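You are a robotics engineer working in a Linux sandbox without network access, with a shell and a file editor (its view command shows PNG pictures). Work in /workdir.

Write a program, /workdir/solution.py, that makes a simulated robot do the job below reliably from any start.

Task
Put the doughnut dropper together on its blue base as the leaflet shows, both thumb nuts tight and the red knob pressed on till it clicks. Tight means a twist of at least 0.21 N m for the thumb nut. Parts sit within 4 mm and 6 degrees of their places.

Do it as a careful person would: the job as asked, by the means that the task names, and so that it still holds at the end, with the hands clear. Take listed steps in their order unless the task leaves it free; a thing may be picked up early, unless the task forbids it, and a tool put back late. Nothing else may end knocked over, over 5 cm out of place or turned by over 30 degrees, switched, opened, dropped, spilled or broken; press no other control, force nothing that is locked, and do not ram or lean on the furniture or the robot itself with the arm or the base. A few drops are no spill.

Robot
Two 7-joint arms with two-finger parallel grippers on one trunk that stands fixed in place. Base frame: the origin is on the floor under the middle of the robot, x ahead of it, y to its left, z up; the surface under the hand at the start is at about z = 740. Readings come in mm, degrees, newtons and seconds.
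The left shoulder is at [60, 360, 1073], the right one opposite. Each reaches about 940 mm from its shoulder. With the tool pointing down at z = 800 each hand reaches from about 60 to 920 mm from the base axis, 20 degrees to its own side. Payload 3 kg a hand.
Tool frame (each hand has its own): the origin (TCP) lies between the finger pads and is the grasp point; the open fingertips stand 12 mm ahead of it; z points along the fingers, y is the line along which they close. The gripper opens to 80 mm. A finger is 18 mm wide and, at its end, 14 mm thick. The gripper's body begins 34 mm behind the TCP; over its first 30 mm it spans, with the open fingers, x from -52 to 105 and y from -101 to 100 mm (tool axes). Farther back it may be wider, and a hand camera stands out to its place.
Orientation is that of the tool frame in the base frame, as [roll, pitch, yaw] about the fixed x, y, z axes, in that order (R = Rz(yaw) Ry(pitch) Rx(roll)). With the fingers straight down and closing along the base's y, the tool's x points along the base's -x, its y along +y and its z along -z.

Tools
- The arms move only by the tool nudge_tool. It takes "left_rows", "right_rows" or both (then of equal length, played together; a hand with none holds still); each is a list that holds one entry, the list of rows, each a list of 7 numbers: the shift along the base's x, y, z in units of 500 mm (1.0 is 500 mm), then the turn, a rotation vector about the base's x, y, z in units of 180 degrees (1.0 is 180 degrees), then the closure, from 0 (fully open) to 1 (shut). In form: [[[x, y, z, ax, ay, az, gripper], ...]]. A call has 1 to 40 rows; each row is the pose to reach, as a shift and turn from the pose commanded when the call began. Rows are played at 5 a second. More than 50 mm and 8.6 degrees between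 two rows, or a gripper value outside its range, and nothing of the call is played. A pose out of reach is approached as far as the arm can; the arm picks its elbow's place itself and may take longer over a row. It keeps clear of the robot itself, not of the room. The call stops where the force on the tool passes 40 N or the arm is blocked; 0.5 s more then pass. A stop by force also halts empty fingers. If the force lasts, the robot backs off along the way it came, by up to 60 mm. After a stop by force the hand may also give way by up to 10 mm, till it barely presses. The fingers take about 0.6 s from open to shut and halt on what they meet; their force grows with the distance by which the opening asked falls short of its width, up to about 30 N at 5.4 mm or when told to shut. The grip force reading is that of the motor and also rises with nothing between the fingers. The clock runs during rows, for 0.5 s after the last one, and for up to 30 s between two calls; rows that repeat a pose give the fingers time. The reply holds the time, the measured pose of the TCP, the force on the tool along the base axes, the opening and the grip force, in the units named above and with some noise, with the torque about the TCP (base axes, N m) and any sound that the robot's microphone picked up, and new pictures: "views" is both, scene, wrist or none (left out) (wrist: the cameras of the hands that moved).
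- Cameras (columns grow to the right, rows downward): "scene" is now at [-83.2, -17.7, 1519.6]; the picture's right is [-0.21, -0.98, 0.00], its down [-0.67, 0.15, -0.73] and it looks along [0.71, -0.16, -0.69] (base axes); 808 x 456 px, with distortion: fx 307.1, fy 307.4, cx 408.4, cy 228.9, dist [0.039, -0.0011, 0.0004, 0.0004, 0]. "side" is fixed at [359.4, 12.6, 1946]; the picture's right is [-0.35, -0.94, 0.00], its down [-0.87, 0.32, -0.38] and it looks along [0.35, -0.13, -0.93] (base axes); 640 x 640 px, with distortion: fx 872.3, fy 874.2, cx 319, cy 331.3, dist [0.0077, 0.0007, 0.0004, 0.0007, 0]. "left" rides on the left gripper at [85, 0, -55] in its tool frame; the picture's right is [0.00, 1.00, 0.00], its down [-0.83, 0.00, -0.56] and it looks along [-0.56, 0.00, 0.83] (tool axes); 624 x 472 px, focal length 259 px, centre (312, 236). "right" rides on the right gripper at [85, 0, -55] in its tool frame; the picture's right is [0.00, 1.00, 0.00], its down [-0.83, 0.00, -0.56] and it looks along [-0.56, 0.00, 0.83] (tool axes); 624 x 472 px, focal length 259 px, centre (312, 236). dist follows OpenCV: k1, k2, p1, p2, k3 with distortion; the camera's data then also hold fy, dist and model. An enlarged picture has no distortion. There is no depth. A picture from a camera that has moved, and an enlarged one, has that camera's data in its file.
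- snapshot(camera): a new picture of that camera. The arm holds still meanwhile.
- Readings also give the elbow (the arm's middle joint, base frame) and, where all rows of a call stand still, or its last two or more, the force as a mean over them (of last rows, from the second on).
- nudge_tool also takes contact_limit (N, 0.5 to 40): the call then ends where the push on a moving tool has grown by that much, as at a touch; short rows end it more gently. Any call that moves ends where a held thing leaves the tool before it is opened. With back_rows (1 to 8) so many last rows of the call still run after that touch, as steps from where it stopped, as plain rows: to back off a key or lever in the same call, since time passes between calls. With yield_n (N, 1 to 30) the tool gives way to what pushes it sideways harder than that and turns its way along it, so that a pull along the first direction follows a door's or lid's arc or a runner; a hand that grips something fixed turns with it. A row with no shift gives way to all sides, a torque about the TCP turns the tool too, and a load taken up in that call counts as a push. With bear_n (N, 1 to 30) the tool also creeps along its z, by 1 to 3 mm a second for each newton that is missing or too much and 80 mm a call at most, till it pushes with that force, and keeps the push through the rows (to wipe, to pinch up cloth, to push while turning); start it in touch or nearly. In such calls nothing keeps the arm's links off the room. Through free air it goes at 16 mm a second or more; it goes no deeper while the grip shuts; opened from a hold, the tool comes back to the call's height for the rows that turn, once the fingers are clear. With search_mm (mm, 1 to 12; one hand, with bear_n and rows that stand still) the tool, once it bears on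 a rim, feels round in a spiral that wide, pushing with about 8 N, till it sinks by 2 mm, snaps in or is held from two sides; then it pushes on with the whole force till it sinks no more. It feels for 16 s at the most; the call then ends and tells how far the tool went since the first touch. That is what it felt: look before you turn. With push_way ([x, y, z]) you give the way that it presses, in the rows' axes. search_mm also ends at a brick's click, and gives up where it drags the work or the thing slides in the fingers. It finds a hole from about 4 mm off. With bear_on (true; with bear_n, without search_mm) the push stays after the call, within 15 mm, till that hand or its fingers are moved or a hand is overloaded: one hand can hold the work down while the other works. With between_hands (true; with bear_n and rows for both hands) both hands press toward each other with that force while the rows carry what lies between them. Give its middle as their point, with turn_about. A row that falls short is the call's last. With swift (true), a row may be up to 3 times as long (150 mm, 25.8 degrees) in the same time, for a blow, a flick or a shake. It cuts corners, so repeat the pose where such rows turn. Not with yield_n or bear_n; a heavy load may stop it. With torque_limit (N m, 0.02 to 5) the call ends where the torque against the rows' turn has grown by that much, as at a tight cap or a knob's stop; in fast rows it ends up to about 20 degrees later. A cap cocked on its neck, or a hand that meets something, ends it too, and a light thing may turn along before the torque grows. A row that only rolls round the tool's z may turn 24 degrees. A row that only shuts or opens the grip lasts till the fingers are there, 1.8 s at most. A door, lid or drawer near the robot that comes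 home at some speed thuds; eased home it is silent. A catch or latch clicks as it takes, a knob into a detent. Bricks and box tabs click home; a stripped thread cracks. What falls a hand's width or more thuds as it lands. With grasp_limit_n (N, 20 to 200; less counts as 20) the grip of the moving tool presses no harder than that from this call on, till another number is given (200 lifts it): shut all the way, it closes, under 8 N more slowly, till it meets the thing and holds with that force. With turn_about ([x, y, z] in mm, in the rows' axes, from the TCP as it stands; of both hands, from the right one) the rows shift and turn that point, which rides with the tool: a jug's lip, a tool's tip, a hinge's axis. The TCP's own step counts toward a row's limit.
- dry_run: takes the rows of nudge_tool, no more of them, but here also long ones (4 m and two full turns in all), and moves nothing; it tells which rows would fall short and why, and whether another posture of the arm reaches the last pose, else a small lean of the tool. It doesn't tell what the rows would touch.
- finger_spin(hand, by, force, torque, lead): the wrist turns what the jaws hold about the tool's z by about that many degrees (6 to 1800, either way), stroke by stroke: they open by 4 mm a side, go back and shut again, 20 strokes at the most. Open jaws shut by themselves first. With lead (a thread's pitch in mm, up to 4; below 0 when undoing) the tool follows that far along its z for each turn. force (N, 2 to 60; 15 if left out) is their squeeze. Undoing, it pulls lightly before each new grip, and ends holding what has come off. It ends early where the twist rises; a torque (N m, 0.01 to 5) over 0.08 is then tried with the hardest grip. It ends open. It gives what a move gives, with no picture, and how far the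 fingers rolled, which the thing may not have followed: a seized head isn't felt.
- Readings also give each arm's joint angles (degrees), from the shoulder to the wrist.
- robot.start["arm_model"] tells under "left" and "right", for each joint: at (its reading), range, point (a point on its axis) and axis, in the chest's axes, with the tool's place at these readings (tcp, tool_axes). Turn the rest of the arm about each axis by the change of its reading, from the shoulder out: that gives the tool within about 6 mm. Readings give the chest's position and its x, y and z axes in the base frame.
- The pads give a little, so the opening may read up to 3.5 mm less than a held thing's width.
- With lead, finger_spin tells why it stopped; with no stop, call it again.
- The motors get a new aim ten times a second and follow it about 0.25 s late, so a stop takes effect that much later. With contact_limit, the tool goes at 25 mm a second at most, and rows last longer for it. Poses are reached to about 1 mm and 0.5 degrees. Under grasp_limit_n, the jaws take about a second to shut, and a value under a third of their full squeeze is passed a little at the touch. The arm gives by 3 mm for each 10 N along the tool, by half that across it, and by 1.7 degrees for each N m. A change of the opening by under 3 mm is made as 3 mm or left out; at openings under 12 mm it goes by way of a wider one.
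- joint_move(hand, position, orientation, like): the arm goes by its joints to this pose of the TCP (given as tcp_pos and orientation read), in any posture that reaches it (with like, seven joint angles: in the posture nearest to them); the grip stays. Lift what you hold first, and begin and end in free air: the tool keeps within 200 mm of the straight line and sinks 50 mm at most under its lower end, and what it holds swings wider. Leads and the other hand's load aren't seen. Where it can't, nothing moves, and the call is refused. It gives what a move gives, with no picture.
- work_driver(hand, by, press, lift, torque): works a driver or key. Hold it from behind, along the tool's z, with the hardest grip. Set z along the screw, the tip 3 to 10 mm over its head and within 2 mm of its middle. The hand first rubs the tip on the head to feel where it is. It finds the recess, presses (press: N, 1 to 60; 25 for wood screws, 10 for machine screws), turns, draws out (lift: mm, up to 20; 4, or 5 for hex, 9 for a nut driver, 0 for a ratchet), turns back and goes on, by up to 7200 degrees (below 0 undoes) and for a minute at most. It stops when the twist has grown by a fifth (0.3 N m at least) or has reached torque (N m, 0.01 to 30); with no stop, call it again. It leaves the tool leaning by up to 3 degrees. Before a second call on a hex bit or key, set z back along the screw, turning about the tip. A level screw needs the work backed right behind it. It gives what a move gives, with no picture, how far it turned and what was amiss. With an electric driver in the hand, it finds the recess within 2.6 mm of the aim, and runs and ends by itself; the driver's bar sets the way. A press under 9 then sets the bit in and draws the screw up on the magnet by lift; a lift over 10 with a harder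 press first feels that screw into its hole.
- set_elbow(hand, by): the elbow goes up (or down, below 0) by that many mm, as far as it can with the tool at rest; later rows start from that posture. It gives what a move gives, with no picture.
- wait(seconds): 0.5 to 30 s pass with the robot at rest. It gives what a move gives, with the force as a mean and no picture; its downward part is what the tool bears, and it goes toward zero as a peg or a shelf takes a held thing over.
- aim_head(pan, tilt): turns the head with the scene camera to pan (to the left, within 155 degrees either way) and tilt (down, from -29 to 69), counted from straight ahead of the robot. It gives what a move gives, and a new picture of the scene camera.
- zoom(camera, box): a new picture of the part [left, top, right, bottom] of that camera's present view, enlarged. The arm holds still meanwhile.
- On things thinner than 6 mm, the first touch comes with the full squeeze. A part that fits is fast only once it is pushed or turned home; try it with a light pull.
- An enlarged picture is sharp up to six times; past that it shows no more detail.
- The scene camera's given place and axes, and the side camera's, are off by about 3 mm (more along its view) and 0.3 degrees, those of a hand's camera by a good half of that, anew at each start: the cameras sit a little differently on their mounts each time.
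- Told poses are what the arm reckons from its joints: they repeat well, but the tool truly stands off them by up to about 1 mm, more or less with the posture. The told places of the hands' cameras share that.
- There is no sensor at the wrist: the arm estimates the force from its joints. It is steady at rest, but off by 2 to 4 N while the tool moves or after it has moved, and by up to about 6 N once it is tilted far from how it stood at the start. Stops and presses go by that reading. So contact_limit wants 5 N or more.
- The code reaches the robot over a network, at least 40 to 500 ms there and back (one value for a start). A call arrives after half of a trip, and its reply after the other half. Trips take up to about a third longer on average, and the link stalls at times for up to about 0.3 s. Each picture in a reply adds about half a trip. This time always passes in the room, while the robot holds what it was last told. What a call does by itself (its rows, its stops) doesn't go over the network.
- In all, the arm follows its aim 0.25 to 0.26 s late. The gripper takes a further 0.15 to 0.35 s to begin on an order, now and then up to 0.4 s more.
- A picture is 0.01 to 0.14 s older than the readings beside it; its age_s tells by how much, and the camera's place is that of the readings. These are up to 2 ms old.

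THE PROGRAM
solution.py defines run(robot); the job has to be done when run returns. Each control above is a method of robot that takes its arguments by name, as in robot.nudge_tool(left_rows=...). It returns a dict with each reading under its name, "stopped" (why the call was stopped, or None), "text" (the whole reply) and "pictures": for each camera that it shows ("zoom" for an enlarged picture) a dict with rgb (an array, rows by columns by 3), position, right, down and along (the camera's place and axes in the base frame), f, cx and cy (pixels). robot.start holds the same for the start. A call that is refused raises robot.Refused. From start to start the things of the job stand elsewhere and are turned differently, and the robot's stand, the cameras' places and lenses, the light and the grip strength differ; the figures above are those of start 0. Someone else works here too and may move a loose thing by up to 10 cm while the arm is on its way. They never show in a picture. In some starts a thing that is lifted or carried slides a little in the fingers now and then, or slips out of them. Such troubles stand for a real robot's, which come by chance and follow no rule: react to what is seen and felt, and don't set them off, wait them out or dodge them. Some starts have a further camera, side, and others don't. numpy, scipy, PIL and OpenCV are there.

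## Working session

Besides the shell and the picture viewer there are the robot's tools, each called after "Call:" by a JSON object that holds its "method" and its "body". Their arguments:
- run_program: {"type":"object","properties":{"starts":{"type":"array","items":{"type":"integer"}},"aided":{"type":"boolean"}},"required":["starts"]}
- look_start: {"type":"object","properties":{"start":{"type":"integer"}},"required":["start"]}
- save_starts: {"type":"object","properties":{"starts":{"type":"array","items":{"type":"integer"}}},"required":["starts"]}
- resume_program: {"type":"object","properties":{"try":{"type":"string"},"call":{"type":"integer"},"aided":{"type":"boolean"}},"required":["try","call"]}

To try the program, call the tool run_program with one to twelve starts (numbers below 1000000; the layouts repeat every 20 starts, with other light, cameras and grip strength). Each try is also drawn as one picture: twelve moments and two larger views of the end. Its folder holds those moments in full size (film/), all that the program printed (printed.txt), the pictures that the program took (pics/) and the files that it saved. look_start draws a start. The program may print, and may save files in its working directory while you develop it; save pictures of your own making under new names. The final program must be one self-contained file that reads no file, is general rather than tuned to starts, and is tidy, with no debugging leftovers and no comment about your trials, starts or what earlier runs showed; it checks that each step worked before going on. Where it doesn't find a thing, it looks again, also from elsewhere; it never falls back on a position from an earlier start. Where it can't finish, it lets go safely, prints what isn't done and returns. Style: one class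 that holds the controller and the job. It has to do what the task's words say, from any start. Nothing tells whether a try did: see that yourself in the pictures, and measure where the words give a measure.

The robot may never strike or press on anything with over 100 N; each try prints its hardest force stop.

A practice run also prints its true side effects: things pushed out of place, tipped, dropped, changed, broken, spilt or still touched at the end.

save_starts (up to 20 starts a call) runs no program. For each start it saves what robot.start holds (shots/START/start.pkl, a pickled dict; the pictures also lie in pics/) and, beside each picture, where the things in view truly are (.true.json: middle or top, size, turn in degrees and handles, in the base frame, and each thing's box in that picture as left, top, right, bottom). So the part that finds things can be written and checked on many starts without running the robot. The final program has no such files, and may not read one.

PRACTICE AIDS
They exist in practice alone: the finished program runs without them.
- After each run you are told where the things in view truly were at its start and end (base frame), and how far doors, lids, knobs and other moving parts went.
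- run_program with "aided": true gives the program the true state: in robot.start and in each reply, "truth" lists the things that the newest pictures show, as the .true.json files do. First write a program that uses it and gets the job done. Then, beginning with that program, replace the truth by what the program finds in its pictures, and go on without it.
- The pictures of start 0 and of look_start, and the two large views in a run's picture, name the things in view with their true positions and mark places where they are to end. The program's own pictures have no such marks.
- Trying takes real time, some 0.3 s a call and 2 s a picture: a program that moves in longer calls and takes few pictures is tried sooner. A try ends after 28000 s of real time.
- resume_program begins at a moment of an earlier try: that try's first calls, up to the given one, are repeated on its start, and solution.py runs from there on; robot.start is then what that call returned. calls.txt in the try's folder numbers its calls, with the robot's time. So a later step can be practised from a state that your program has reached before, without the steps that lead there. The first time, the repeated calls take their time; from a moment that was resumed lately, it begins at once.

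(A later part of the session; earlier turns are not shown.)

```bash
cd /workdir && sed -n 1,450p src/e_job.py
```

```text
# ------------------------------------------------------------------------------------------ job

ATTEMPTS = 8
READY = 590, 90, 0    # high poses of a hand
PARKED = 380, 0, 90
SEEN = 0.45           # support from which a thing counts as seen
BACK = shift(z=-25)   # the last stretch to a grip goes along the fingers
HOVER = 35            # height over its entry at which a part is lined up with its seat
TWIST = 0.3           # N m asked of the wrist for a tight nut
PATCH = model(block((-130, 130), (-130, 130), (3, 4)), gap=20)   # what one look covers in a search


class Assembler:
    """Controls the robot and does the job. Whatever goes wrong in a task raises RuntimeError.

    Each part is either lost, loose at a known pose, held, or a rider of the base."""

    def __init__(self, robot):
        self.robot = robot
        self.readings = dict(robot.start)
        self.cameras = dict(robot.start["pictures"])
        self.arms = {hand: arm_model(robot.start, hand) for hand in HANDS}
        self.mounts = {hand: CAMERA_MOUNT for hand in HANDS}
        self.closure = {hand: 0.0 for hand in HANDS}
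        self.head_error = np.zeros(3)
        self.table = TABLE_HEIGHT
        self.board = thing(BOARD, None)
        self.base = thing(BASE, None)
        self.lost = [thing(step.shape, None) for step in LEAFLET]
        self.loose = []
        self.holders = []
        self.held = None
        self.clicked = False

    # ---- the robot

    def call(self, control, **arguments):
        try:
            reply = getattr(self.robot, control)(**arguments)
        except self.robot.Refused as refusal:
            raise RuntimeError(f"{control} was refused: {refusal}") from refusal
        self.readings.update(reply)
        self.clicked |= "snap" in reply["text"] or "click" in reply["text"]
        return reply

    def tool(self, hand):
        pose = shift(*self.readings[hand + "_tcp_pos"])
        pose[:3, :3] = Rotation.from_euler("xyz", self.readings[hand + "_orientation"], degrees=True).as_matrix()
        return pose

    def opening(self, hand):
        return self.readings[hand + "_opening"]

    def holding(self, hand):
        return self.held is not None and self.held.hand == hand

    def move(self, hand, poses, pace=30, settle=2, **options):
        """Moves the tool through the poses, pace mm to a row. Tells whether a touch ended the move."""
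        path = [self.tool(hand)]
        for goal in poses:
            start = path[-1]
            way, vector = goal[:3, 3] - start[:3, 3], turn_between(start, goal)
            count = int(max(length(way) / pace, length(vector) / 8)) + 1
            path += [shift(*way * k / count) @ turned(start, vector * k / count, start[:3, 3]) for k in range(1, count + 1)]
        path += path[-1:] * settle
        size = 20 if length(np.array([turn_between(path[0], pose) for pose in path])).max() > 80 else 40
        for first in range(0, len(path) - 1, size):
            origin = path[first]
            rows = [np.r_[(pose - origin)[:3, 3] / 500, turn_between(origin, pose) / 180, self.closure[hand]].tolist()
                    for pose in path[first + 1:first + 1 + size]]
            stopped = self.call("nudge_tool", **{hand + "_rows": [rows]}, **options)["stopped"]
            if self.holding(hand) and (self.opening(hand) < 1 or "left the tool" in str(stopped)):
                part, self.held = moved(self.held.part, self.tool(hand) @ self.held.pose), None
                self.lose(part)
                raise RuntimeError("it slipped out of the fingers")
            if stopped and options:
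                return True
            if stopped:
                raise RuntimeError(f"the arm was {stopped}")
        if not options and length((self.tool(hand) - path[-1])[:3, 3]) > 8:
            raise RuntimeError("the arm fell short")
        return False

    def set_fingers(self, hand, opening):
        self.closure[hand] = 1 - min(opening, 80) / 80
        self.move(hand, [])

    def go_exactly(self, hand, goal):
        for _ in range(3):
            self.move(hand, [goal], pace=12)
            if length((self.tool(hand) - goal)[:2, 3]) < 0.35:
                break

    def feel(self, hand, goal, near, limit=7):
        """Goes gently toward the goal, and tells whether it came that near. An earlier touch is tried again."""
        for attempt in range(4):
            before = self.tool(hand)
            touched = self.move(hand, [goal], pace=5, settle=0, contact_limit=limit)
            if not touched or length((self.tool(hand) - goal)[:3, 3]) < near:
                return True
            if attempt and length((self.tool(hand) - before)[:3, 3]) < 1:
                break
        return False

    def picture(self, camera, points):
        """A view from a camera, enlarged to the part that shows the points."""
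        told = self.cameras[camera]
        size = np.array(told["rgb"].shape[1::-1])
        pose = camera_pose(told) if camera == "scene" else self.tool(camera) @ self.mounts[camera]
        whole = Record(camera=pose, f=told["f"], centre=np.array([told["cx"], told["cy"]]))
        pixels = np.clip(project(whole, points), 0, size)
        half = size / 2 * np.clip((np.ptp(pixels, axis=0) / size).max(), 1 / 6, 1)
        middle = np.clip((pixels.min(0) + pixels.max(0)) / 2, half, size - half)
        box = np.round(np.r_[middle - half, middle + half]).astype(int).tolist()
        zoom = self.call("zoom", camera=camera, box=box)["pictures"]["zoom"]
        if camera == "scene":
            return make_view(zoom, shift(*-self.head_error) @ camera_pose(zoom))
        enlarged = np.eye(4)
        enlarged[:3, :3] = camera_pose(zoom)[:3, :3] @ CAMERA_MOUNT[:3, :3].T
        enlarged[:3, 3] = self.tool(camera)[:3, 3]
        blockers = [thing(fingers(self.opening(camera)), self.tool(camera))]
        if self.holding(camera):
            blockers.append(thing(self.held.part.shape, self.tool(camera) @ self.held.pose))
        return make_view(zoom, enlarged @ self.mounts[camera], blockers)

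    def picture_of(self, camera, item, margin):
        points = np.vstack([carry(piece.pose, piece.shape.dots) for piece in pieces([item])])
        return self.picture(camera, (points[::4, None] + margin * np.r_[np.eye(3), -np.eye(3)]).reshape(-1, 3))

    def calibrate(self, hand):
        """Finds how the camera sits on the hand, from where it sees the finger pads."""
        self.set_fingers(hand, 80)
        pads = thing(pad_edges(self.opening(hand)), self.tool(hand))
        dots = pads.shape.dots
        views = [self.picture(hand, carry(pads.pose, box_around(dots[dots[:, 1] * side > 0], 8))) for side in (-1, 1)]
        for view in views:
            view.blockers = []
        axes, eye = pads.pose[:3, :3], views[0].camera[:3, 3]
        poses = track(pads, views, [], lattice(*[spread(5.6, 0.7)] * 3) @ axes.T, 0.7)
        pose, support = best_fit(pads, poses, views, [], [1.5] * 3 + [0.12] * 3, reach=1, axes=axes, pivot=eye)
        if support < SEEN:
            raise RuntimeError(f"the {hand} camera doesn't show its finger pads clearly")
        self.mounts[hand] = np.linalg.inv(pose) @ pads.pose @ self.mounts[hand]

    # ---- getting about

    def scene(self, but=None):
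        """The things whose places are known."""
        return [item for item in without([self.base, *self.loose, *self.holders], but) if item.pose is not None]

    def terrain(self, but=None):
        return height_map(self.scene(but), self.board if self.board.pose is not None else None, self.table)

    def zone(self):
        """The hands keep to the space over the board and before the shoulders; walls may stand beyond."""
        points = np.vstack([arm.points[0] + [[-400, -130, 0], [800, 130, 0]] for arm in self.arms.values()])
        if self.board.pose is not None:
            points[:, 0] = np.minimum(points[:, 0], 0)
            points = np.vstack([points, box_around(carry(self.board.pose, BOARD.skin), 38)])
        return points[:, :2].min(0), points[:, :2].max(0)

    def overreach(self, points, margin=0):
        """The level shifts that bring each set of points into the zone."""
        low, high = self.zone()
        return (np.maximum(low + margin - points[..., :2].min(-2), 0)
                + np.minimum(high - margin - points[..., :2].max(-2), 0))

    def bulk(self, hand):
        """Points on all that moves with the tool."""
        widest = max(self.opening(hand), 80 * (1 - self.closure[hand]))
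        load = [carry(self.held.pose, self.held.part.shape.dots)] if self.holding(hand) else []
        return np.vstack([BODY.skin, fingers(widest).skin, *load])

    def headroom(self, hand, poses, terrain):
        """How far the tool must rise from each pose to be well clear of everything."""
        return np.maximum(lift_needed(terrain, carry(poses, self.bulk(hand)), 12) + 15, 0)

    def allowed(self, hand, poses):
        """The poses, drawn into the zone and into reach."""
        poses = poses.copy()
        poses[:, :2, 3] += self.overreach(carry(poses, self.bulk(hand)))
        return within_reach(self.arms[hand], poses)

    def travel(self, hand, goal):
        """Takes the tool to the goal: straight up, over whatever is in the way, and straight down."""
        arm, terrain = self.arms[hand], self.terrain()
        ends = np.array([self.tool(hand), goal])
        joints = posture(arm, ends).joints
        count = int(max(length((ends[1] - ends[0])[:3, 3]) / 28, abs(joints[1] - joints[0]).max() / 7)) + 2
        path = forward(arm, np.linspace(*joints, count))[0]
        path[[0, -1]] = ends
        path[:, :3, 3] = np.linspace(*ends[:, :3, 3], count)
        for _ in range(3):
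            heights = path[:, 2, 3] + self.headroom(hand, path, terrain)
            heights[1:-1] = np.max([heights[:-2], heights[1:-1], heights[2:]], 0)
            path[:, 2, 3] = np.minimum(np.maximum.accumulate(heights), np.maximum.accumulate(heights[::-1])[::-1])
            path = self.allowed(hand, path)
        corners = [pose for pose in (path[0],) if pose[2, 3] > ends[0, 2, 3] + 5] * 2
        self.move(hand, [*corners, *path[1:], *[path[-1], goal] * bool(length((path[-1] - goal)[:3, 3]) > 0.1)])

    def high_pose(self, hand, ahead, inward, yaw):
        """A pose high over the table, ahead and inward of the shoulder, with the camera turned outward by yaw."""
        x, y, _ = self.arms[hand].points[0]
        return shift(x + ahead, y - inward * np.sign(y), self.table + 400) @ turn(z=-yaw * np.sign(y)) @ DOWN

    def swing(self, hand, goal, swivel):
        """Goes by the joints to a high pose, since rows would leave the elbow's place to chance."""
        if not self.is_parked(hand):
            self.travel(hand, self.high_pose(hand, *READY))
        stopped = self.call("joint_move", hand=hand, position=goal[:3, 3].tolist(),
                            orientation=Rotation.from_matrix(goal[:3, :3]).as_euler("xyz", degrees=True).tolist(),
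                            like=posture(self.arms[hand], goal[None], swivel).joints[0].tolist())["stopped"]
        if stopped:
            raise RuntimeError(f"the arm was {stopped}")

    def is_parked(self, hand):
        return length((self.tool(hand) - self.high_pose(hand, *PARKED))[:3, 3]) < 30

    def park(self, hand):
        """Takes a hand out of the way and out of the head's view of the board."""
        if not self.is_parked(hand):
            self.swing(hand, self.high_pose(hand, *PARKED), 0)

    def use(self, hand):
        """Makes room for a hand to work, and turns its elbow in."""
        self.park(*without(HANDS, hand))
        if self.readings[hand + "_joint angles"][2] > SWIVEL / 3:
            self.swing(hand, self.high_pose(hand, *READY), SWIVEL)

    def stand_over(self, hand, grip, distance=65):
        """Brings the open hand to where its camera has a good view of what it would grip at that tool pose."""
        self.use(hand)
        self.closure[hand] = 0.0
        pose = grip @ shift(z=-distance)
        pose[2, 3] += self.headroom(hand, pose, self.terrain())
        self.travel(hand, self.allowed(hand, pose[None])[0])

    def stand_to_see(self, item, hands, distance, earlier=()):
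        """Brings one of the hands to a clear view of a thing, unlike the earlier views. Tells which, if any."""
        target, terrain = middle_of(item), self.terrain()
        points = carry(item.pose, item.shape.dots[:60])
        turns = [turn(z=yaw) @ turn(y=lean) @ DOWN for yaw in range(0, 360, 30) for lean in (20, 0, -20)]
        aim = shift(*-carry(CAMERA_MOUNT, UP * distance))
        poses = np.array([shift(*target) @ pose @ aim for pose in turns])
        best = Record(cost=np.inf, hand=None)
        for hand in hands:
            lifts = self.headroom(hand, poses, terrain)
            trials = poses + lifts[:, None, None] * (shift(z=1) - np.eye(4))
            arm = posture(self.arms[hand], trials)
            eyes = carry(trials, CAMERA_MOUNT[:3, 3])
            costs = arm.strain + lifts / 100 + tilt(trials @ DOWN) / 100 + 0.3 * (hand != hands[0])
            costs += length(self.overreach(carry(trials, BODY.skin))) + length(self.overreach(arm.line, 60))
            for view in earlier:
                costs += 3 * np.maximum(1 - length(eyes - view.camera[:3, 3]) / (0.8 * distance), 0)
            for index in np.flatnonzero((arm.short < 1) & (costs < 5)):
                cost = costs[index] + 4 * hidden(points, eyes[index], self.scene(item)).mean()
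                if cost < best.cost:
                    best = Record(cost=cost, hand=hand, pose=trials[index])
        if best.hand:
            self.use(best.hand)
            self.closure[best.hand] = 0.0
            self.travel(best.hand, best.pose)
        return best.hand

    def views_of(self, item, distance, margin):
        """Views of a thing from two sides, as far as the hands can get them."""
        views, hands = [], HANDS
        for _ in range(2):
            hand = self.stand_to_see(item, hands, distance, views)
            if hand:
                views.append(self.picture_of(hand, item, margin))
                hands = [hand]
        return views

    # ---- finding things

    def note(self, part, pose):
        part.pose = pose
        self.lost, self.loose = without(self.lost, part), without(self.loose, part) + [part]

    def lose(self, part):
        """Counts a part as lost; it keeps its last pose as a hint."""
        self.lost, self.loose = without(self.lost, part) + [part], without(self.loose, part)

    def floor(self, places):
        """The places, each at the height of the table, the board or the base's plate under it."""
        places = np.c_[places[:, :2], np.full(len(places), float(self.table))]
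        for item, half, top in ((self.board, (160, 360), 0), (self.base, (55, 105), PLATE_TOP)):
            inside = (abs(carry(np.linalg.inv(item.pose), places)[:, :2]) < half).all(1)
            places[inside, 2] = item.pose[2, 3] + top
        return places

    def fallen(self, part, pose):
        """Where a part comes to when it falls straight down from a pose."""
        return shift(z=min(lift_needed(self.terrain(part), carry(pose, part.shape.dots), 1), 0)) @ pose

    def refind(self, item, view, span, rise=1.0):
        """The pose of a thing that has slid by up to span mm, or None if it isn't to be seen there."""
        step, others = max(1.0, 1.5 * pixel_size(view, middle_of(item))), self.scene(item)
        spin = 0 if item.shape.is_round and tilt(item.pose) < 5 else 6
        shifts = lattice(spread(span, step), spread(span, step), [0])
        poses = track(item, [view], others, shifts, step, spread(spin, 2)[:, None] * UP)
        pose, support = best_fit(item, poses[:2], [view], others, [5, 5, rise, 0, 0, spin], reach=1.5 * step)
        return pose if support > SEEN else None

    def measure(self, item, views, span, step, turns, freedom):
        """The pose of a thing that lies within span mm and one of the turns, or None if the views don't show it."""
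        if not views:
            return None
        others = self.scene(item)
        poses = track(item, views, [], lattice(*[spread(span, step)] * 3), step, turns)
        pose = best_fit(item, poses[:8], views, others, freedom, reach=1.5 * step)[0]
        pose = fit(moved(item, pose), views, others, freedom)[0]
        supports = [fit(moved(item, pose), [view], others, [0.7] * 3 + [0] * 3)[1] for view in views]
        return pose if np.mean(supports) > SEEN else None

    def find_base(self):
        """Finds the base from the head, which turns to other sides if it must. Returns the view that shows it."""
        places = lattice(np.arange(350, 1050, 5.0), np.arange(-650, 650, 5.0), [self.table + BOARD_THICKNESS])
        pan, slope = self.readings["head pan, tilt"]
        for aim in (None, (0, 45), (pan - 35, slope), (pan + 35, slope)):
            if aim:
                self.cameras["scene"] = self.call("aim_head", pan=aim[0], tilt=aim[1])["pictures"]["scene"]
            view = self.picture("scene", box_around(places, 0))
            poses = search(self.base, view, places, 5, resting_poses(BASE, [0]))
            pose, support = best_fit(self.base, poses[:4], [view], [], [5, 5, 1, 0, 0, 4], reach=5)
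            if support > SEEN:
                self.base.pose = pose
                return view
        raise RuntimeError("the blue base is nowhere to be seen")

    def measure_base(self):
        """Measures the base, height and all, with a hand."""
        views = self.views_of(self.base, 230, 30)
        pose = self.measure(self.base, views, 25, 2.5, spread(3, 1.5)[:, None] * UP, [5, 5, 5, 0, 0, 3])
        if pose is None:
            raise RuntimeError("the hand doesn't see the base where the head did")
        self.base.pose = pose

    def board_view(self):
        for hand in HANDS:
            self.park(hand)
        return self.picture("scene", box_around(carry(self.board.pose, BOARD.skin), 50))

    def sighting(self, part, view, places, tilts):
        """The likeliest pose of a part that rests at one of the places, and its support.

        places(step) gives them at a spacing."""
        step = float(np.clip(part.shape.radius / 12, 3, 5))
        places, poses = places(step), resting_poses(part.shape, tilts)
        if part.shape is BRIDGE:
            poses += [shift(z=REST_HEIGHT) @ pose for pose in poses]
        poses = search(part, view, places[in_picture(view, places)], step, poses)
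        spin = 0 if part.shape.is_round and not any(tilts) else 4
        return best_fit(part, poses[:6], [view], self.scene(), [5, 5, 1, 0, 0, spin], reach=3)

    def find_kit(self):
        """Finds the base, the board and the parts that stand on it, and sets the head's view right by the base."""
        for hand in HANDS:
            self.park(hand)
        view = self.find_base()
        places = self.base.pose[:3, 3] + lattice(spread(200, 7), spread(250, 7), [0])
        poses = search(self.board, view, places, 7, [turn(z=angle) for angle in spread(45, 1.5)])
        pose, support = best_fit(self.board, poses[:3], [view], [self.base], [5, 5, 1, 0, 0, 4], reach=8)
        if support < SEEN:
            raise RuntimeError("the board can't be made out")
        self.board.pose = pose
        view = explain(self.board_view(), [self.board, *self.scene()], self.scene())
        for part in sorted(self.lost, key=lambda part: -part.shape.radius):
            pose, support = self.sighting(part, view, self.places_on_board, [0])
            if support > SEEN:
                self.note(part, pose)
                holders = [thing(part.shape.holder, pose)] if part.shape.holder else []
                self.holders += holders
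                view = explain(view, [part, *holders], self.scene())
        seen = self.base.pose
        self.measure_base()
        error = (seen - self.base.pose)[:3, 3]
        for item in [self.board, *self.scene(self.base)]:
            item.pose = shift(*-error) @ item.pose
        self.head_error += error
        self.board.pose[2, 3] = self.base.pose[2, 3]
        self.table = self.base.pose[2, 3] - BOARD_THICKNESS

    def places_on_board(self, step):
        return self.floor(carry(self.board.pose, lattice(spread(180, step), spread(380, step), [0])))

    def places_around(self, spot, step):
        """Places near a spot: on the floor, and again on top of whatever stands there."""
        places = self.floor(spot + lattice(spread(170, step), spread(170, step), [0]))
        rises = lift_needed(self.terrain(), places[:, None], 2)
        return np.vstack([places, (places + rises[:, None] * UP)[rises > 8]])

    def leads(self, part):
        """Poses near which a lost part may be: under its last place, and wherever something like it is seen."""
        spots = list(carry(self.board.pose, lattice([-140, 140], [-320, 0, 320], [0])))
        if part.pose is not None:
            last = middle_of(part)
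            spots = sorted([self.floor(last[None])[0], *spots], key=lambda spot: length((spot - last)[:2]))
            step = LEAFLET[len(self.base.riders)]
            in_line = step.shape is part.shape and length((self.seat_pose(step)[:3, 3] - last)[:2]) < 15
            yield from [self.seat_pose(step)] * int(in_line) + [self.fallen(part, part.pose)]
        for spot, by_hand in [(spot, way) for group in (spots[:1], spots[1:]) for way in (0, 1) for spot in group]:
            patch = thing(PATCH, shift(*spot))
            for hand in () if by_hand else HANDS:
                self.park(hand)
            camera = self.stand_to_see(patch, HANDS, 340) if by_hand else "scene"
            if camera:
                view = explain(self.picture_of(camera, patch, 40 + part.shape.radius), [self.board, *self.scene()], self.scene())
                pose, support = self.sighting(part, view, partial(self.places_around, spot), part.shape.tilts)
                if support > SEEN / 2:
                    yield pose

    def inspect(self, part, lead):
        """Looks closely whether a part lies near a pose, however it is turned, and notes where. Tells whether it does."""
        shape, hint = part.shape, part.pose
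        self.note(part, lead)
        others = self.scene(part)
        views = [explain(view, [self.board, *others], others) for view in self.views_of(part, 150 + shape.radius, 30)]
        step = float(np.clip(shape.radius / 12, 2, 5))
        angle = np.degrees(2.2 * step / shape.radius)
        if shape.is_round:
            turns = lattice(spread(180, angle), spread(180, angle), [0])
            turns = turns[length(turns) < (95 if shape.reversible else 181)]
        else:
            turns = lattice(*[spread(32, angle)] * 3)
        pose = self.measure(part, views, 20 + step, step, turns @ lead[:3, :3].T, [5, 5, 5, 8, 8, 8])
        part.pose = hint if pose is None else pose
        if pose is None:
            self.lose(part)
        return pose is not None

    def survey(self):
        """Looks over the board, and searches for whatever isn't where it was."""
        view = self.board_view()
        if self.refind(self.base, view, 4) is None:
            self.find_base()
            self.measure_base()
        for part in self.loose:
            if self.refind(part, view, 5) is None:
                self.lose(part)
        self.find_lost()

    def find_lost(self):
        for part in self.lost:
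            if not any(self.inspect(part, lead) for lead in self.leads(part)):
                print(f"The {part.shape.name} is nowhere to be seen.")
```

```bash
cd /workdir && sed -n 451,890p src/e_job.py
```

```text
    def follow_base(self, hand):
        """Measures the base and what is built on it again, from where the hand is."""
        self.base.pose[2, 3] = self.board.pose[2, 3]
        pose = self.refind(self.base, self.picture_of(hand, self.base, 15), 10, rise=0.3)
        if pose is None:
            raise RuntimeError("the base isn't where it was")
        self.base.pose = pose

    def refit(self, hand, part, others, play):
        """The pose of a part on the base that may be off by play mm along each axis, or None if it isn't seen there."""
        view = self.picture_of(hand, part, 12)
        shifts = lattice(*[spread(span, 1) for span in play])
        poses = track(part, [view], others, shifts, 1, spread(0 if part.shape.is_round else 24, 2)[:, None] * UP)
        pose, support = best_fit(part, poses[:3], [view], others, [*np.divide(play, 3), 1, 1, 2])
        return pose if support > SEEN else None

    def follow_rider(self, hand, rider, play=(5, 5, 0.9)):
        """Measures a mounted part again; tells whether it is seen."""
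        others = [thing(BASE, self.base.pose, without(self.base.riders, rider)), *self.scene(self.base)]
        pose = self.refit(hand, moved(rider, self.base.pose @ rider.pose), others, play)
        if pose is not None:
            rider.pose = np.linalg.inv(self.base.pose) @ pose
        return pose is not None

    def follow_held(self):
        """Looks how the part now sits between the fingers, and tells by how many degrees it has turned there."""
        hand, part = self.held.hand, self.held.part
        tool = self.tool(hand)
        part.pose = tool @ self.held.pose
        axes, pivot, fits = tool[:3, :3], tool[:3, 3], []
        for swing, step, margin in ((16, 1, 12), (100, 2, 2 * part.shape.radius)):
            view = self.picture_of(hand, part, margin)
            del view.blockers[1:]
            shifts = lattice(spread(10 * step, step), spread(2, step), spread(10 * step, step)) @ axes.T
            turns = [turn_between(np.eye(4), turn(*pitch * axes[:, 1]) @ turn(*spin * part.pose[:3, 2]))
                     for pitch in spread(swing, 2 * step) for spin in spread(0 if part.shape.is_round else 24, 3 * step)]
            poses = track(part, [view], self.scene(), shifts, step, turns, pivot)
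            fits.append(best_fit(part, poses[:4], [view], self.scene(), [3, 0.7, 3, 2, 4, 2],
                                 reach=2.5 * step, axes=axes, pivot=pivot))
            if fits[0][1] > 1.35 * SEEN:
                break
        pose, support = max(fits, key=lambda result: result[1])
        if support < SEEN:
            raise RuntimeError("it can't be made out between the fingers")
        self.held.pose = np.linalg.inv(tool) @ pose
        return length(turn_between(part.pose, pose))

    # ---- choosing grips

    def ways(self, shape, pose, terrain, grips, rise=45, lifts=(0,)):
        """For each hand and grip, the least awkward way of holding a part at a pose, with room to rise from there.

        The part may be turned by its symmetries, and held higher by one of the lifts. Returns the costs, and the
        part's poses, with a row for each hand."""
        costs = np.full((len(HANDS), len(grips)), np.inf)
        poses = np.zeros((len(HANDS), len(grips), 4, 4))
        level = pose[:3, :3].T @ UP
        if shape.is_round and abs(level[2]) < 0.999:
            pose = pose @ turn(z=np.degrees(np.arctan2(level[1], level[0])))
        parts = pose @ shape.symmetries
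        tools = parts @ np.array([grip.pose for grip in grips])[:, None]
        which, spin = np.nonzero(tilt(tools @ DOWN) < 76)
        tools = tools[which, spin]
        tips = np.array([fingers(grip.opening).skin for grip in grips])[which]
        body, back_body = carry(tools, BODY.skin), carry(tools @ BACK, BODY.skin)
        tips, back_tips = carry(tools, tips), carry(tools @ BACK, tips)
        own = height_map([thing(shape, pose)], None, 0)
        free = (lift_needed(own, body, 3) < -2) & (lift_needed(own, back_tips, 2) < 0)
        free &= length(self.overreach(np.concatenate([body, back_body], 1))) == 0
        tight, roomy = (np.max([lift_needed(terrain, body, wide) + wide, lift_needed(terrain, back_body, wide) + wide,
                                lift_needed(terrain, tips, narrow) + 0.5, lift_needed(terrain, back_tips, narrow)], 0)
                        for wide, narrow in ((4, 2), (12, 6)))
        for lift in lifts:
            index = np.flatnonzero(free & (tight < lift))
            for row, hand in enumerate(HANDS if len(index) else ()):
                low = posture(self.arms[hand], shift(z=lift) @ tools[index])
                high = posture(self.arms[hand], shift(z=max(lift, rise)) @ tools[index])
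                cost = (np.maximum(low.strain, high.strain) + (tilt(tools[index] @ DOWN) / 30) ** 2
                        + 0.7 * (roomy[index] > lift) + 1.5 * bool(lift) + lift / 30)
                cost[(np.maximum(low.short, high.short) > 1) | (lift_needed(terrain, low.line, 55) > -55)
                     | (length(self.overreach(low.line, 55)) > 0)] = np.inf
                for k in np.argsort(cost):
                    if cost[k] < costs[row, which[index[k]]]:
                        costs[row, which[index[k]]] = cost[k]
                        poses[row, which[index[k]]] = shift(z=lift) @ parts[spin[index[k]]]
        return costs, poses

    def seat_pose(self, step):
        pose = self.base.pose @ shift(0, step.y, step.height)
        if step.host:
            host = self.rider(step.host)
            pose[:2, 3] = carry(self.base.pose @ host.pose, UP * host.shape.skin[:, 2].max())[:2]
        return pose

    def sits(self, part, step):
        """Whether a part's pose is that of its seat."""
        seats = self.seat_pose(step) @ part.shape.symmetries
        gap = middle_of(part) - carry(seats[0], part.shape.middle)
        axes = [2] if part.shape.is_round else [1, 2]
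        agreement = (seats[:, :3, axes] * part.pose[:3, axes]).sum(1).min(1).max()
        return length(gap[:2]) < 3.3 and abs(gap[2]) < 3.5 and agreement > np.cos(np.radians(3.5))

    def rider(self, shape):
        return next(rider for rider in self.base.riders if rider.shape is shape)

    def free_spots(self, part, count):
        """Roomy places on the board, or on the table just before it, that are near to both arms."""
        bare = height_map([], self.board, self.table)[0]
        taken = cv2.dilate((self.terrain(part)[0] > bare).astype(np.uint8), np.ones((5, 5), np.uint8))
        room = cv2.distanceTransform(1 - taken, cv2.DIST_L2, 3)
        width = part.shape.radius
        local = np.vstack([lattice(spread(150 - width, 15), spread(330 - width, 15), [0]),
                           lattice([-200 - width], spread(300, 15), [0])])
        places = carry(self.board.pose, local)
        far = np.max([length((places - arm.points[0])[:, :2]) for arm in self.arms.values()], 0)
        merit = np.minimum(room[map_cells(places)], width + 110) - 0.4 * np.maximum(far - 700, 0) - 25 * (local[:, 0] < -160)
        merit[room[map_cells(places)] < width + 20] = -np.inf
        spots = []
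        while len(spots) < count and merit.max() > -np.inf:
            spots.append(places[merit.argmax()])
            merit[length(places - spots[-1]) < 90] = -np.inf
        return self.floor(np.array(spots).reshape(-1, 3))

    def plan(self, part, step):
        """Chooses the hand and the grip that bring a part to its seat, or else to a better place to take it from.

        A part that is held keeps its hand and grip. Without a step it is only to be put down."""
        shape, terrain = part.shape, self.terrain(part)
        extra = np.array([grip.cost for grip in shape.grips])

        def into_seat(grips):
            return self.ways(shape, self.seat_pose(step), terrain, grips, step.entry - step.height + HOVER,
                             (0, step.slack / 2, step.slack))

        def choice(costs, goals, final):
            index = np.unravel_index((takes + costs).argmin(), costs.shape)
            return Record(cost=(takes + costs)[index], hand=HANDS[index[0]], grip=grips[index[1]],
                          start=starts[index], end=goals[index], final=final)

        if self.held:
            grips = [Record(pose=np.linalg.inv(self.held.pose), opening=self.held.opening)]
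            takes = np.array([[0 if self.holding(hand) else np.inf] for hand in HANDS])
            starts = np.tile(part.pose, (len(HANDS), 1, 1, 1))
        else:
            takes, starts = self.ways(shape, part.pose, terrain, shape.grips)
            usable = np.flatnonzero(takes.min(0) < np.inf)
            if not len(usable):
                raise RuntimeError("no hand can get at it")
            grips, takes, starts = [shape.grips[k] for k in usable], (takes + extra)[:, usable], starts[:, usable]
        best = choice(*into_seat(grips), True) if step else Record(cost=np.inf)
        puts = into_seat(shape.grips)[0] + extra if step and best.cost > 9 else extra
        for angle in shape.tilts:
            if best.cost > (20 if angle else 9) and angle < tilt(part.pose) + 10:
                for spot in self.free_spots(part, 3 if angle else 4):
                    for rest in resting_poses(shape, [angle], 0.8 * max(shape.radius, 30)):
                        option = choice(*self.ways(shape, shift(*spot) @ rest, terrain, grips, 45, (0, 6, 14, 24)), False)
                        if option.cost < best.cost:
                            onward = (self.ways(shape, shift(*spot) @ rest, terrain, shape.grips)[0] + puts).min()
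                            option.cost += 2 + min(onward, 15 + angle / 5)
                            best = min(best, option, key=lambda entry: entry.cost)
        if best.cost == np.inf:
            raise RuntimeError("no hand can bring it on from where it is")
        return best

    # ---- handling

    def take(self, part, step):
        """Looks at a part from close by and picks it up."""
        plan = self.plan(part, step)
        for _ in range(3):
            hand = plan.hand
            self.stand_over(hand, plan.start @ plan.grip.pose)
            pose = self.refind(part, self.picture_of(hand, part, 22), 16)
            if pose is None:
                self.lose(part)
                raise RuntimeError("it isn't where it was")
            part.pose = pose
            plan = self.plan(part, step)
            if plan.hand == hand:
                break
        hand, grip = plan.hand, plan.grip
        self.use(hand)
        try:
            self.reach_for(hand, plan.start @ grip.pose, grip.opening)
            self.set_fingers(hand, 0)
            if not -4.5 < self.opening(hand) - grip.width < 2.5 or self.opening(hand) < 1:
                self.let_go(hand, grip.opening)
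                raise RuntimeError("the fingers didn't close on it as they should")
        except RuntimeError:
            grip.cost += 1
            self.lose(part)
            raise
        inside = np.linalg.inv(self.tool(hand)) @ plan.start
        inside[1, 3] = np.linalg.inv(grip.pose)[1, 3]
        self.held = Record(hand=hand, part=part, pose=inside, opening=grip.opening)
        self.loose, self.clicked = without(self.loose, part), False
        for _ in range(5):
            self.move(hand, [shift(z=45) @ self.tool(hand)], pace=15, settle=0)
            if self.follow_held() < 8:
                break

    def reach_for(self, hand, goal, opening):
        """Brings the open fingers gently around what they are to grip."""
        self.closure[hand] = 1 - opening / 80
        near = goal @ BACK
        self.travel(hand, shift(z=self.headroom(hand, near, self.terrain())) @ near)
        if not (self.feel(hand, near, 2) and self.feel(hand, goal, 2.5)):
            self.move(hand, [self.tool(hand) @ BACK], pace=12)
            raise RuntimeError("something is in the hand's way")

    def let_go(self, hand, opening):
        """Opens the fingers and draws them back; what they held lies loose from then on."""
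        if self.holding(hand):
            self.note(self.held.part, self.tool(hand) @ self.held.pose)
            self.held = None
        self.set_fingers(hand, opening)
        self.move(hand, [self.tool(hand) @ BACK], pace=12, settle=0)

    def tool_for(self, pose):
        """The tool's pose that puts the held part at a pose."""
        return pose @ np.linalg.inv(self.held.pose)

    def bring(self, step):
        """Carries the held part to over its next place, and plans anew if it turns in the fingers on the way."""
        for _ in range(4):
            plan = self.plan(self.held.part, step)
            rise = 25
            if plan.final:
                rise = (carry(self.seat_pose(step), step.shape.middle) - carry(plan.end, step.shape.middle))[2]
                rise += step.entry + HOVER - step.height
            self.travel(plan.hand, self.tool_for(shift(z=rise) @ plan.end))
            if self.follow_held() < 8:
                return plan
        raise RuntimeError("it keeps turning in the fingers")

    def set_down(self, pose):
        """Lowers the held part onto a free spot."""
        hand, part = self.held.hand, self.held.part
        self.feel(hand, self.tool_for(shift(z=-2) @ pose), 5, limit=6)
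        self.let_go(hand, self.held.opening)
        part.pose = self.fallen(part, pose)

    def line_up(self, step):
        """Measures the held part and its seat from close by."""
        hand = self.held.hand
        if step.shape is BRIDGE:
            over = self.tool(hand)
            self.move(hand, [over @ shift(y=45)], pace=15)
            self.follow_base(hand)
            self.move(hand, [over], pace=15)
        else:
            self.follow_base(hand)
        if step.host is PLUNGER:
            self.follow_rider(hand, self.rider(PLUNGER))
        if step.y or step.host is PLUNGER:
            mouth = carry(self.seat_pose(step), UP * (step.entry - step.height))
            view = self.picture(hand, box_around(mouth[None], 14))
            self.base.pose = fit(self.base, [view], self.scene(self.base), [0.7, 0.7, 0.2, 0, 0, 0], reach=1, pivot=mouth)[0]
        self.follow_held()

    def insert(self, step, end):
        """Lowers the held part into its seat and looks how it sits; end is its planned pose at the moment of letting go."""
        hand, part = self.held.hand, self.held.part
        lift = (carry(end, part.shape.middle) - carry(self.seat_pose(step), part.shape.middle))[2]
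        spin = np.linalg.inv(shift(z=lift) @ self.seat_pose(step)) @ end

        def tool_at(height, x=0.0, y=0.0):
            return self.tool_for(shift(x, y, height - step.height) @ self.seat_pose(step) @ spin)

        for aside in 1.2 * np.array([(0, 0), (0, 0), (1, 0), (-1, 0), (0, 1), (0, -1)]):
            self.line_up(step)
            self.go_exactly(hand, tool_at(step.entry + 4, *aside))
            depth = step.height + (lift if lift > 0.5 else -3)
            if self.feel(hand, tool_at(depth, *aside), 8 if step.shape is KNOB else 5.5):
                break
            self.move(hand, [shift(z=(tool_at(step.entry + HOVER) - self.tool(hand))[2, 3]) @ self.tool(hand)], pace=15)
        else:
            if step.host and step.host is self.base.riders[-1].shape:
                host = self.base.riders.pop()
                self.note(host, self.base.pose @ host.pose)
            raise RuntimeError("it doesn't go into its place")
        self.let_go(hand, min(self.held.opening, self.opening(hand) + 14))
        part.pose = self.seat_pose(step) @ spin
        self.stand_over(hand, self.tool(hand), 45)
        pose = self.refit(hand, part, self.scene(part), (3, 3, 3))
        if pose is None or not self.sits(moved(part, pose), step):
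            self.lose(part)
            raise RuntimeError("it doesn't seem to sit right")
        part.pose = pose

    def approach(self, rider, grip, play=(5, 5, 0.9)):
        """Measures a mounted part from over a grip on it. Returns the hand, and the tool's pose for that grip."""
        def upright():
            return self.base.pose @ shift(*rider.pose[:3, 3])

        costs, poses = self.ways(rider.shape, upright(), self.terrain(), [grip])
        if costs.min() == np.inf:
            raise RuntimeError("no hand can get at it")
        hand, grip_pose = HANDS[costs.argmin()], np.linalg.inv(upright()) @ poses[costs.argmin(), 0] @ grip.pose
        self.stand_over(hand, upright() @ grip_pose)
        self.follow_base(hand)
        if not self.follow_rider(hand, rider, play):
            raise RuntimeError("it isn't to be seen in its place")
        return hand, upright() @ grip_pose

    # ---- the job

    def prepare(self):
        for hand in HANDS:
            self.calibrate(hand)
        self.find_kit()
        self.find_lost()

    def build(self, count):
        """Mounts parts in the leaflet's order till there are so many on the base."""
        for step in LEAFLET[len(self.base.riders):count]:
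            self.mount(step)

    def mount(self, step):
        """Brings a part to its seat, by way of other places if need be, and makes it a rider of the base."""
        parts = [part for part in self.loose if part.shape is step.shape]
        if not parts:
            raise RuntimeError("it hasn't been found")
        part = min(parts, key=lambda part: length(middle_of(part) - self.seat_pose(step)[:3, 3]))
        for _ in range(6):
            if self.sits(part, step):
                self.loose = without(self.loose, part)
                self.base.riders.append(moved(part, np.linalg.inv(self.base.pose) @ part.pose))
                return
            self.take(part, step)
            plan = self.bring(step)
            if plan.final:
                self.insert(step, plan.end)
            else:
                self.set_down(plan.end)
        raise RuntimeError("it can't be brought to its place")

    def tighten(self, step):
        """Runs the last nut down its thread, till it lies on the bridge and resists a fresh grip at once."""
        nut, resists = self.base.riders[-1], False
        for _ in range(8):
            nut.pose = shift(0, step.y, nut.pose[2, 3])
            hand, goal = self.approach(nut, NUT_TURNING, (0.9, 0.9, 4))
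            if resists and nut.pose[2, 3] < NUT_SEATED + 1.5:
                return
            self.reach_for(hand, goal, NUT_TURNING.opening)
            reply = self.call("finger_spin", hand=hand, by=1800, lead=THREAD_PITCH, torque=TWIST)
            rolled = abs(float(re.search(r"rolled: *(-?[\d.]+)", reply["text"])[1]))
            resists = "rose to the torque" in str(reply["stopped"]) and rolled < 120
            nut.pose[2, 3] = max(nut.pose[2, 3] - THREAD_PITCH * rolled / 360, NUT_SEATED)
            self.let_go(hand, NUT_TURNING.opening)
        raise RuntimeError("it doesn't get tight")

    def press(self):
        """Presses on the knob with the shut fingertips, harder each time, till it clicks."""
        if self.clicked:
            return
        hand, goal = self.approach(self.rider(KNOB), KNOB_PRESSING)
        self.reach_for(hand, goal, 0)
        for limit in (16, 22, 28, 34):
            if not self.clicked:
                self.move(hand, [shift(z=-35) @ goal], pace=2, settle=0, contact_limit=limit)
                self.move(hand, [goal], pace=5, settle=0)
        if not self.clicked:
            raise RuntimeError("it didn't click")

    def straighten(self):
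        """The plunger has play in the hopper: brings it over the base's middle by its knob."""
        knob, grip = self.rider(KNOB), min(KNOB.grips, key=lambda grip: tilt(grip.pose @ DOWN))
        for _ in range(4):
            knob.pose[2, 3] = LEAFLET[-1].height
            hand, goal = self.approach(knob, grip)
            if length(knob.pose[:2, 3]) < 1.8:
                return
            self.reach_for(hand, goal, grip.opening)
            self.set_fingers(hand, 0)
            lean = self.base.pose[:3, :2] @ knob.pose[:2, 3]
            self.move(hand, [shift(*-lean) @ self.tool(hand)], pace=1, contact_limit=12)
            knob.pose[:2, 3] = 0
            self.let_go(hand, grip.opening)
        raise RuntimeError("it still leans")

    def tasks(self):
        yield "find the parts", self.prepare
        for count, step in enumerate(LEAFLET, 1):
            yield f"fit the {step.shape.name}", partial(self.build, count)
            if step.shape is NUT:
                yield "tighten the thumb nut", partial(self.tighten, step)
        yield "press the knob home", self.press
        yield "set the plunger straight", self.straighten
        yield "clear the hands", self.free_hands

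    def free_hands(self):
        """Puts down what is held, and takes both hands up and away."""
        for hand in HANDS:
            if not self.is_parked(hand):
                if not self.holding(hand) and self.opening(hand) > 1:
                    self.set_fingers(hand, self.opening(hand) + 14)
                rise = np.clip(self.headroom(hand, self.tool(hand), self.terrain()), 0, 150) + 30
                self.move(hand, within_reach(self.arms[hand], shift(z=rise) @ self.tool(hand)[None]), pace=15)
        if self.held:
            hand, part = self.held.hand, self.held.part
            part.pose = self.tool(hand) @ self.held.pose
            try:
                spot = self.plan(part, None).end
                self.travel(hand, self.tool_for(shift(z=25) @ spot))
            except RuntimeError:
                if not self.held:
                    raise
                spot = self.fallen(part, self.tool(hand) @ self.held.pose)
            self.set_down(spot)
        for hand in HANDS:
            self.park(hand)

    def persist(self, name, task):
        """Does a task; after a trouble it frees the hands, looks at everything anew and begins again."""
        for attempt in range(ATTEMPTS):
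            try:
                if attempt:
                    self.free_hands()
                if attempt and task != self.prepare:
                    self.survey()
                task()
                return True
            except RuntimeError as trouble:
                print(f"Trouble in the task to {name}: {trouble}.")
        return False

    def run(self):
        tasks = list(self.tasks())
        while tasks and self.persist(*tasks[0]):
            del tasks[0]
        if tasks:
            with suppress(RuntimeError):
                self.free_hands()
        print("Not done: " + ", ".join(name for name, _ in tasks) if tasks else "The dropper is put together.")


def run(robot):
    Assembler(robot).run()
```

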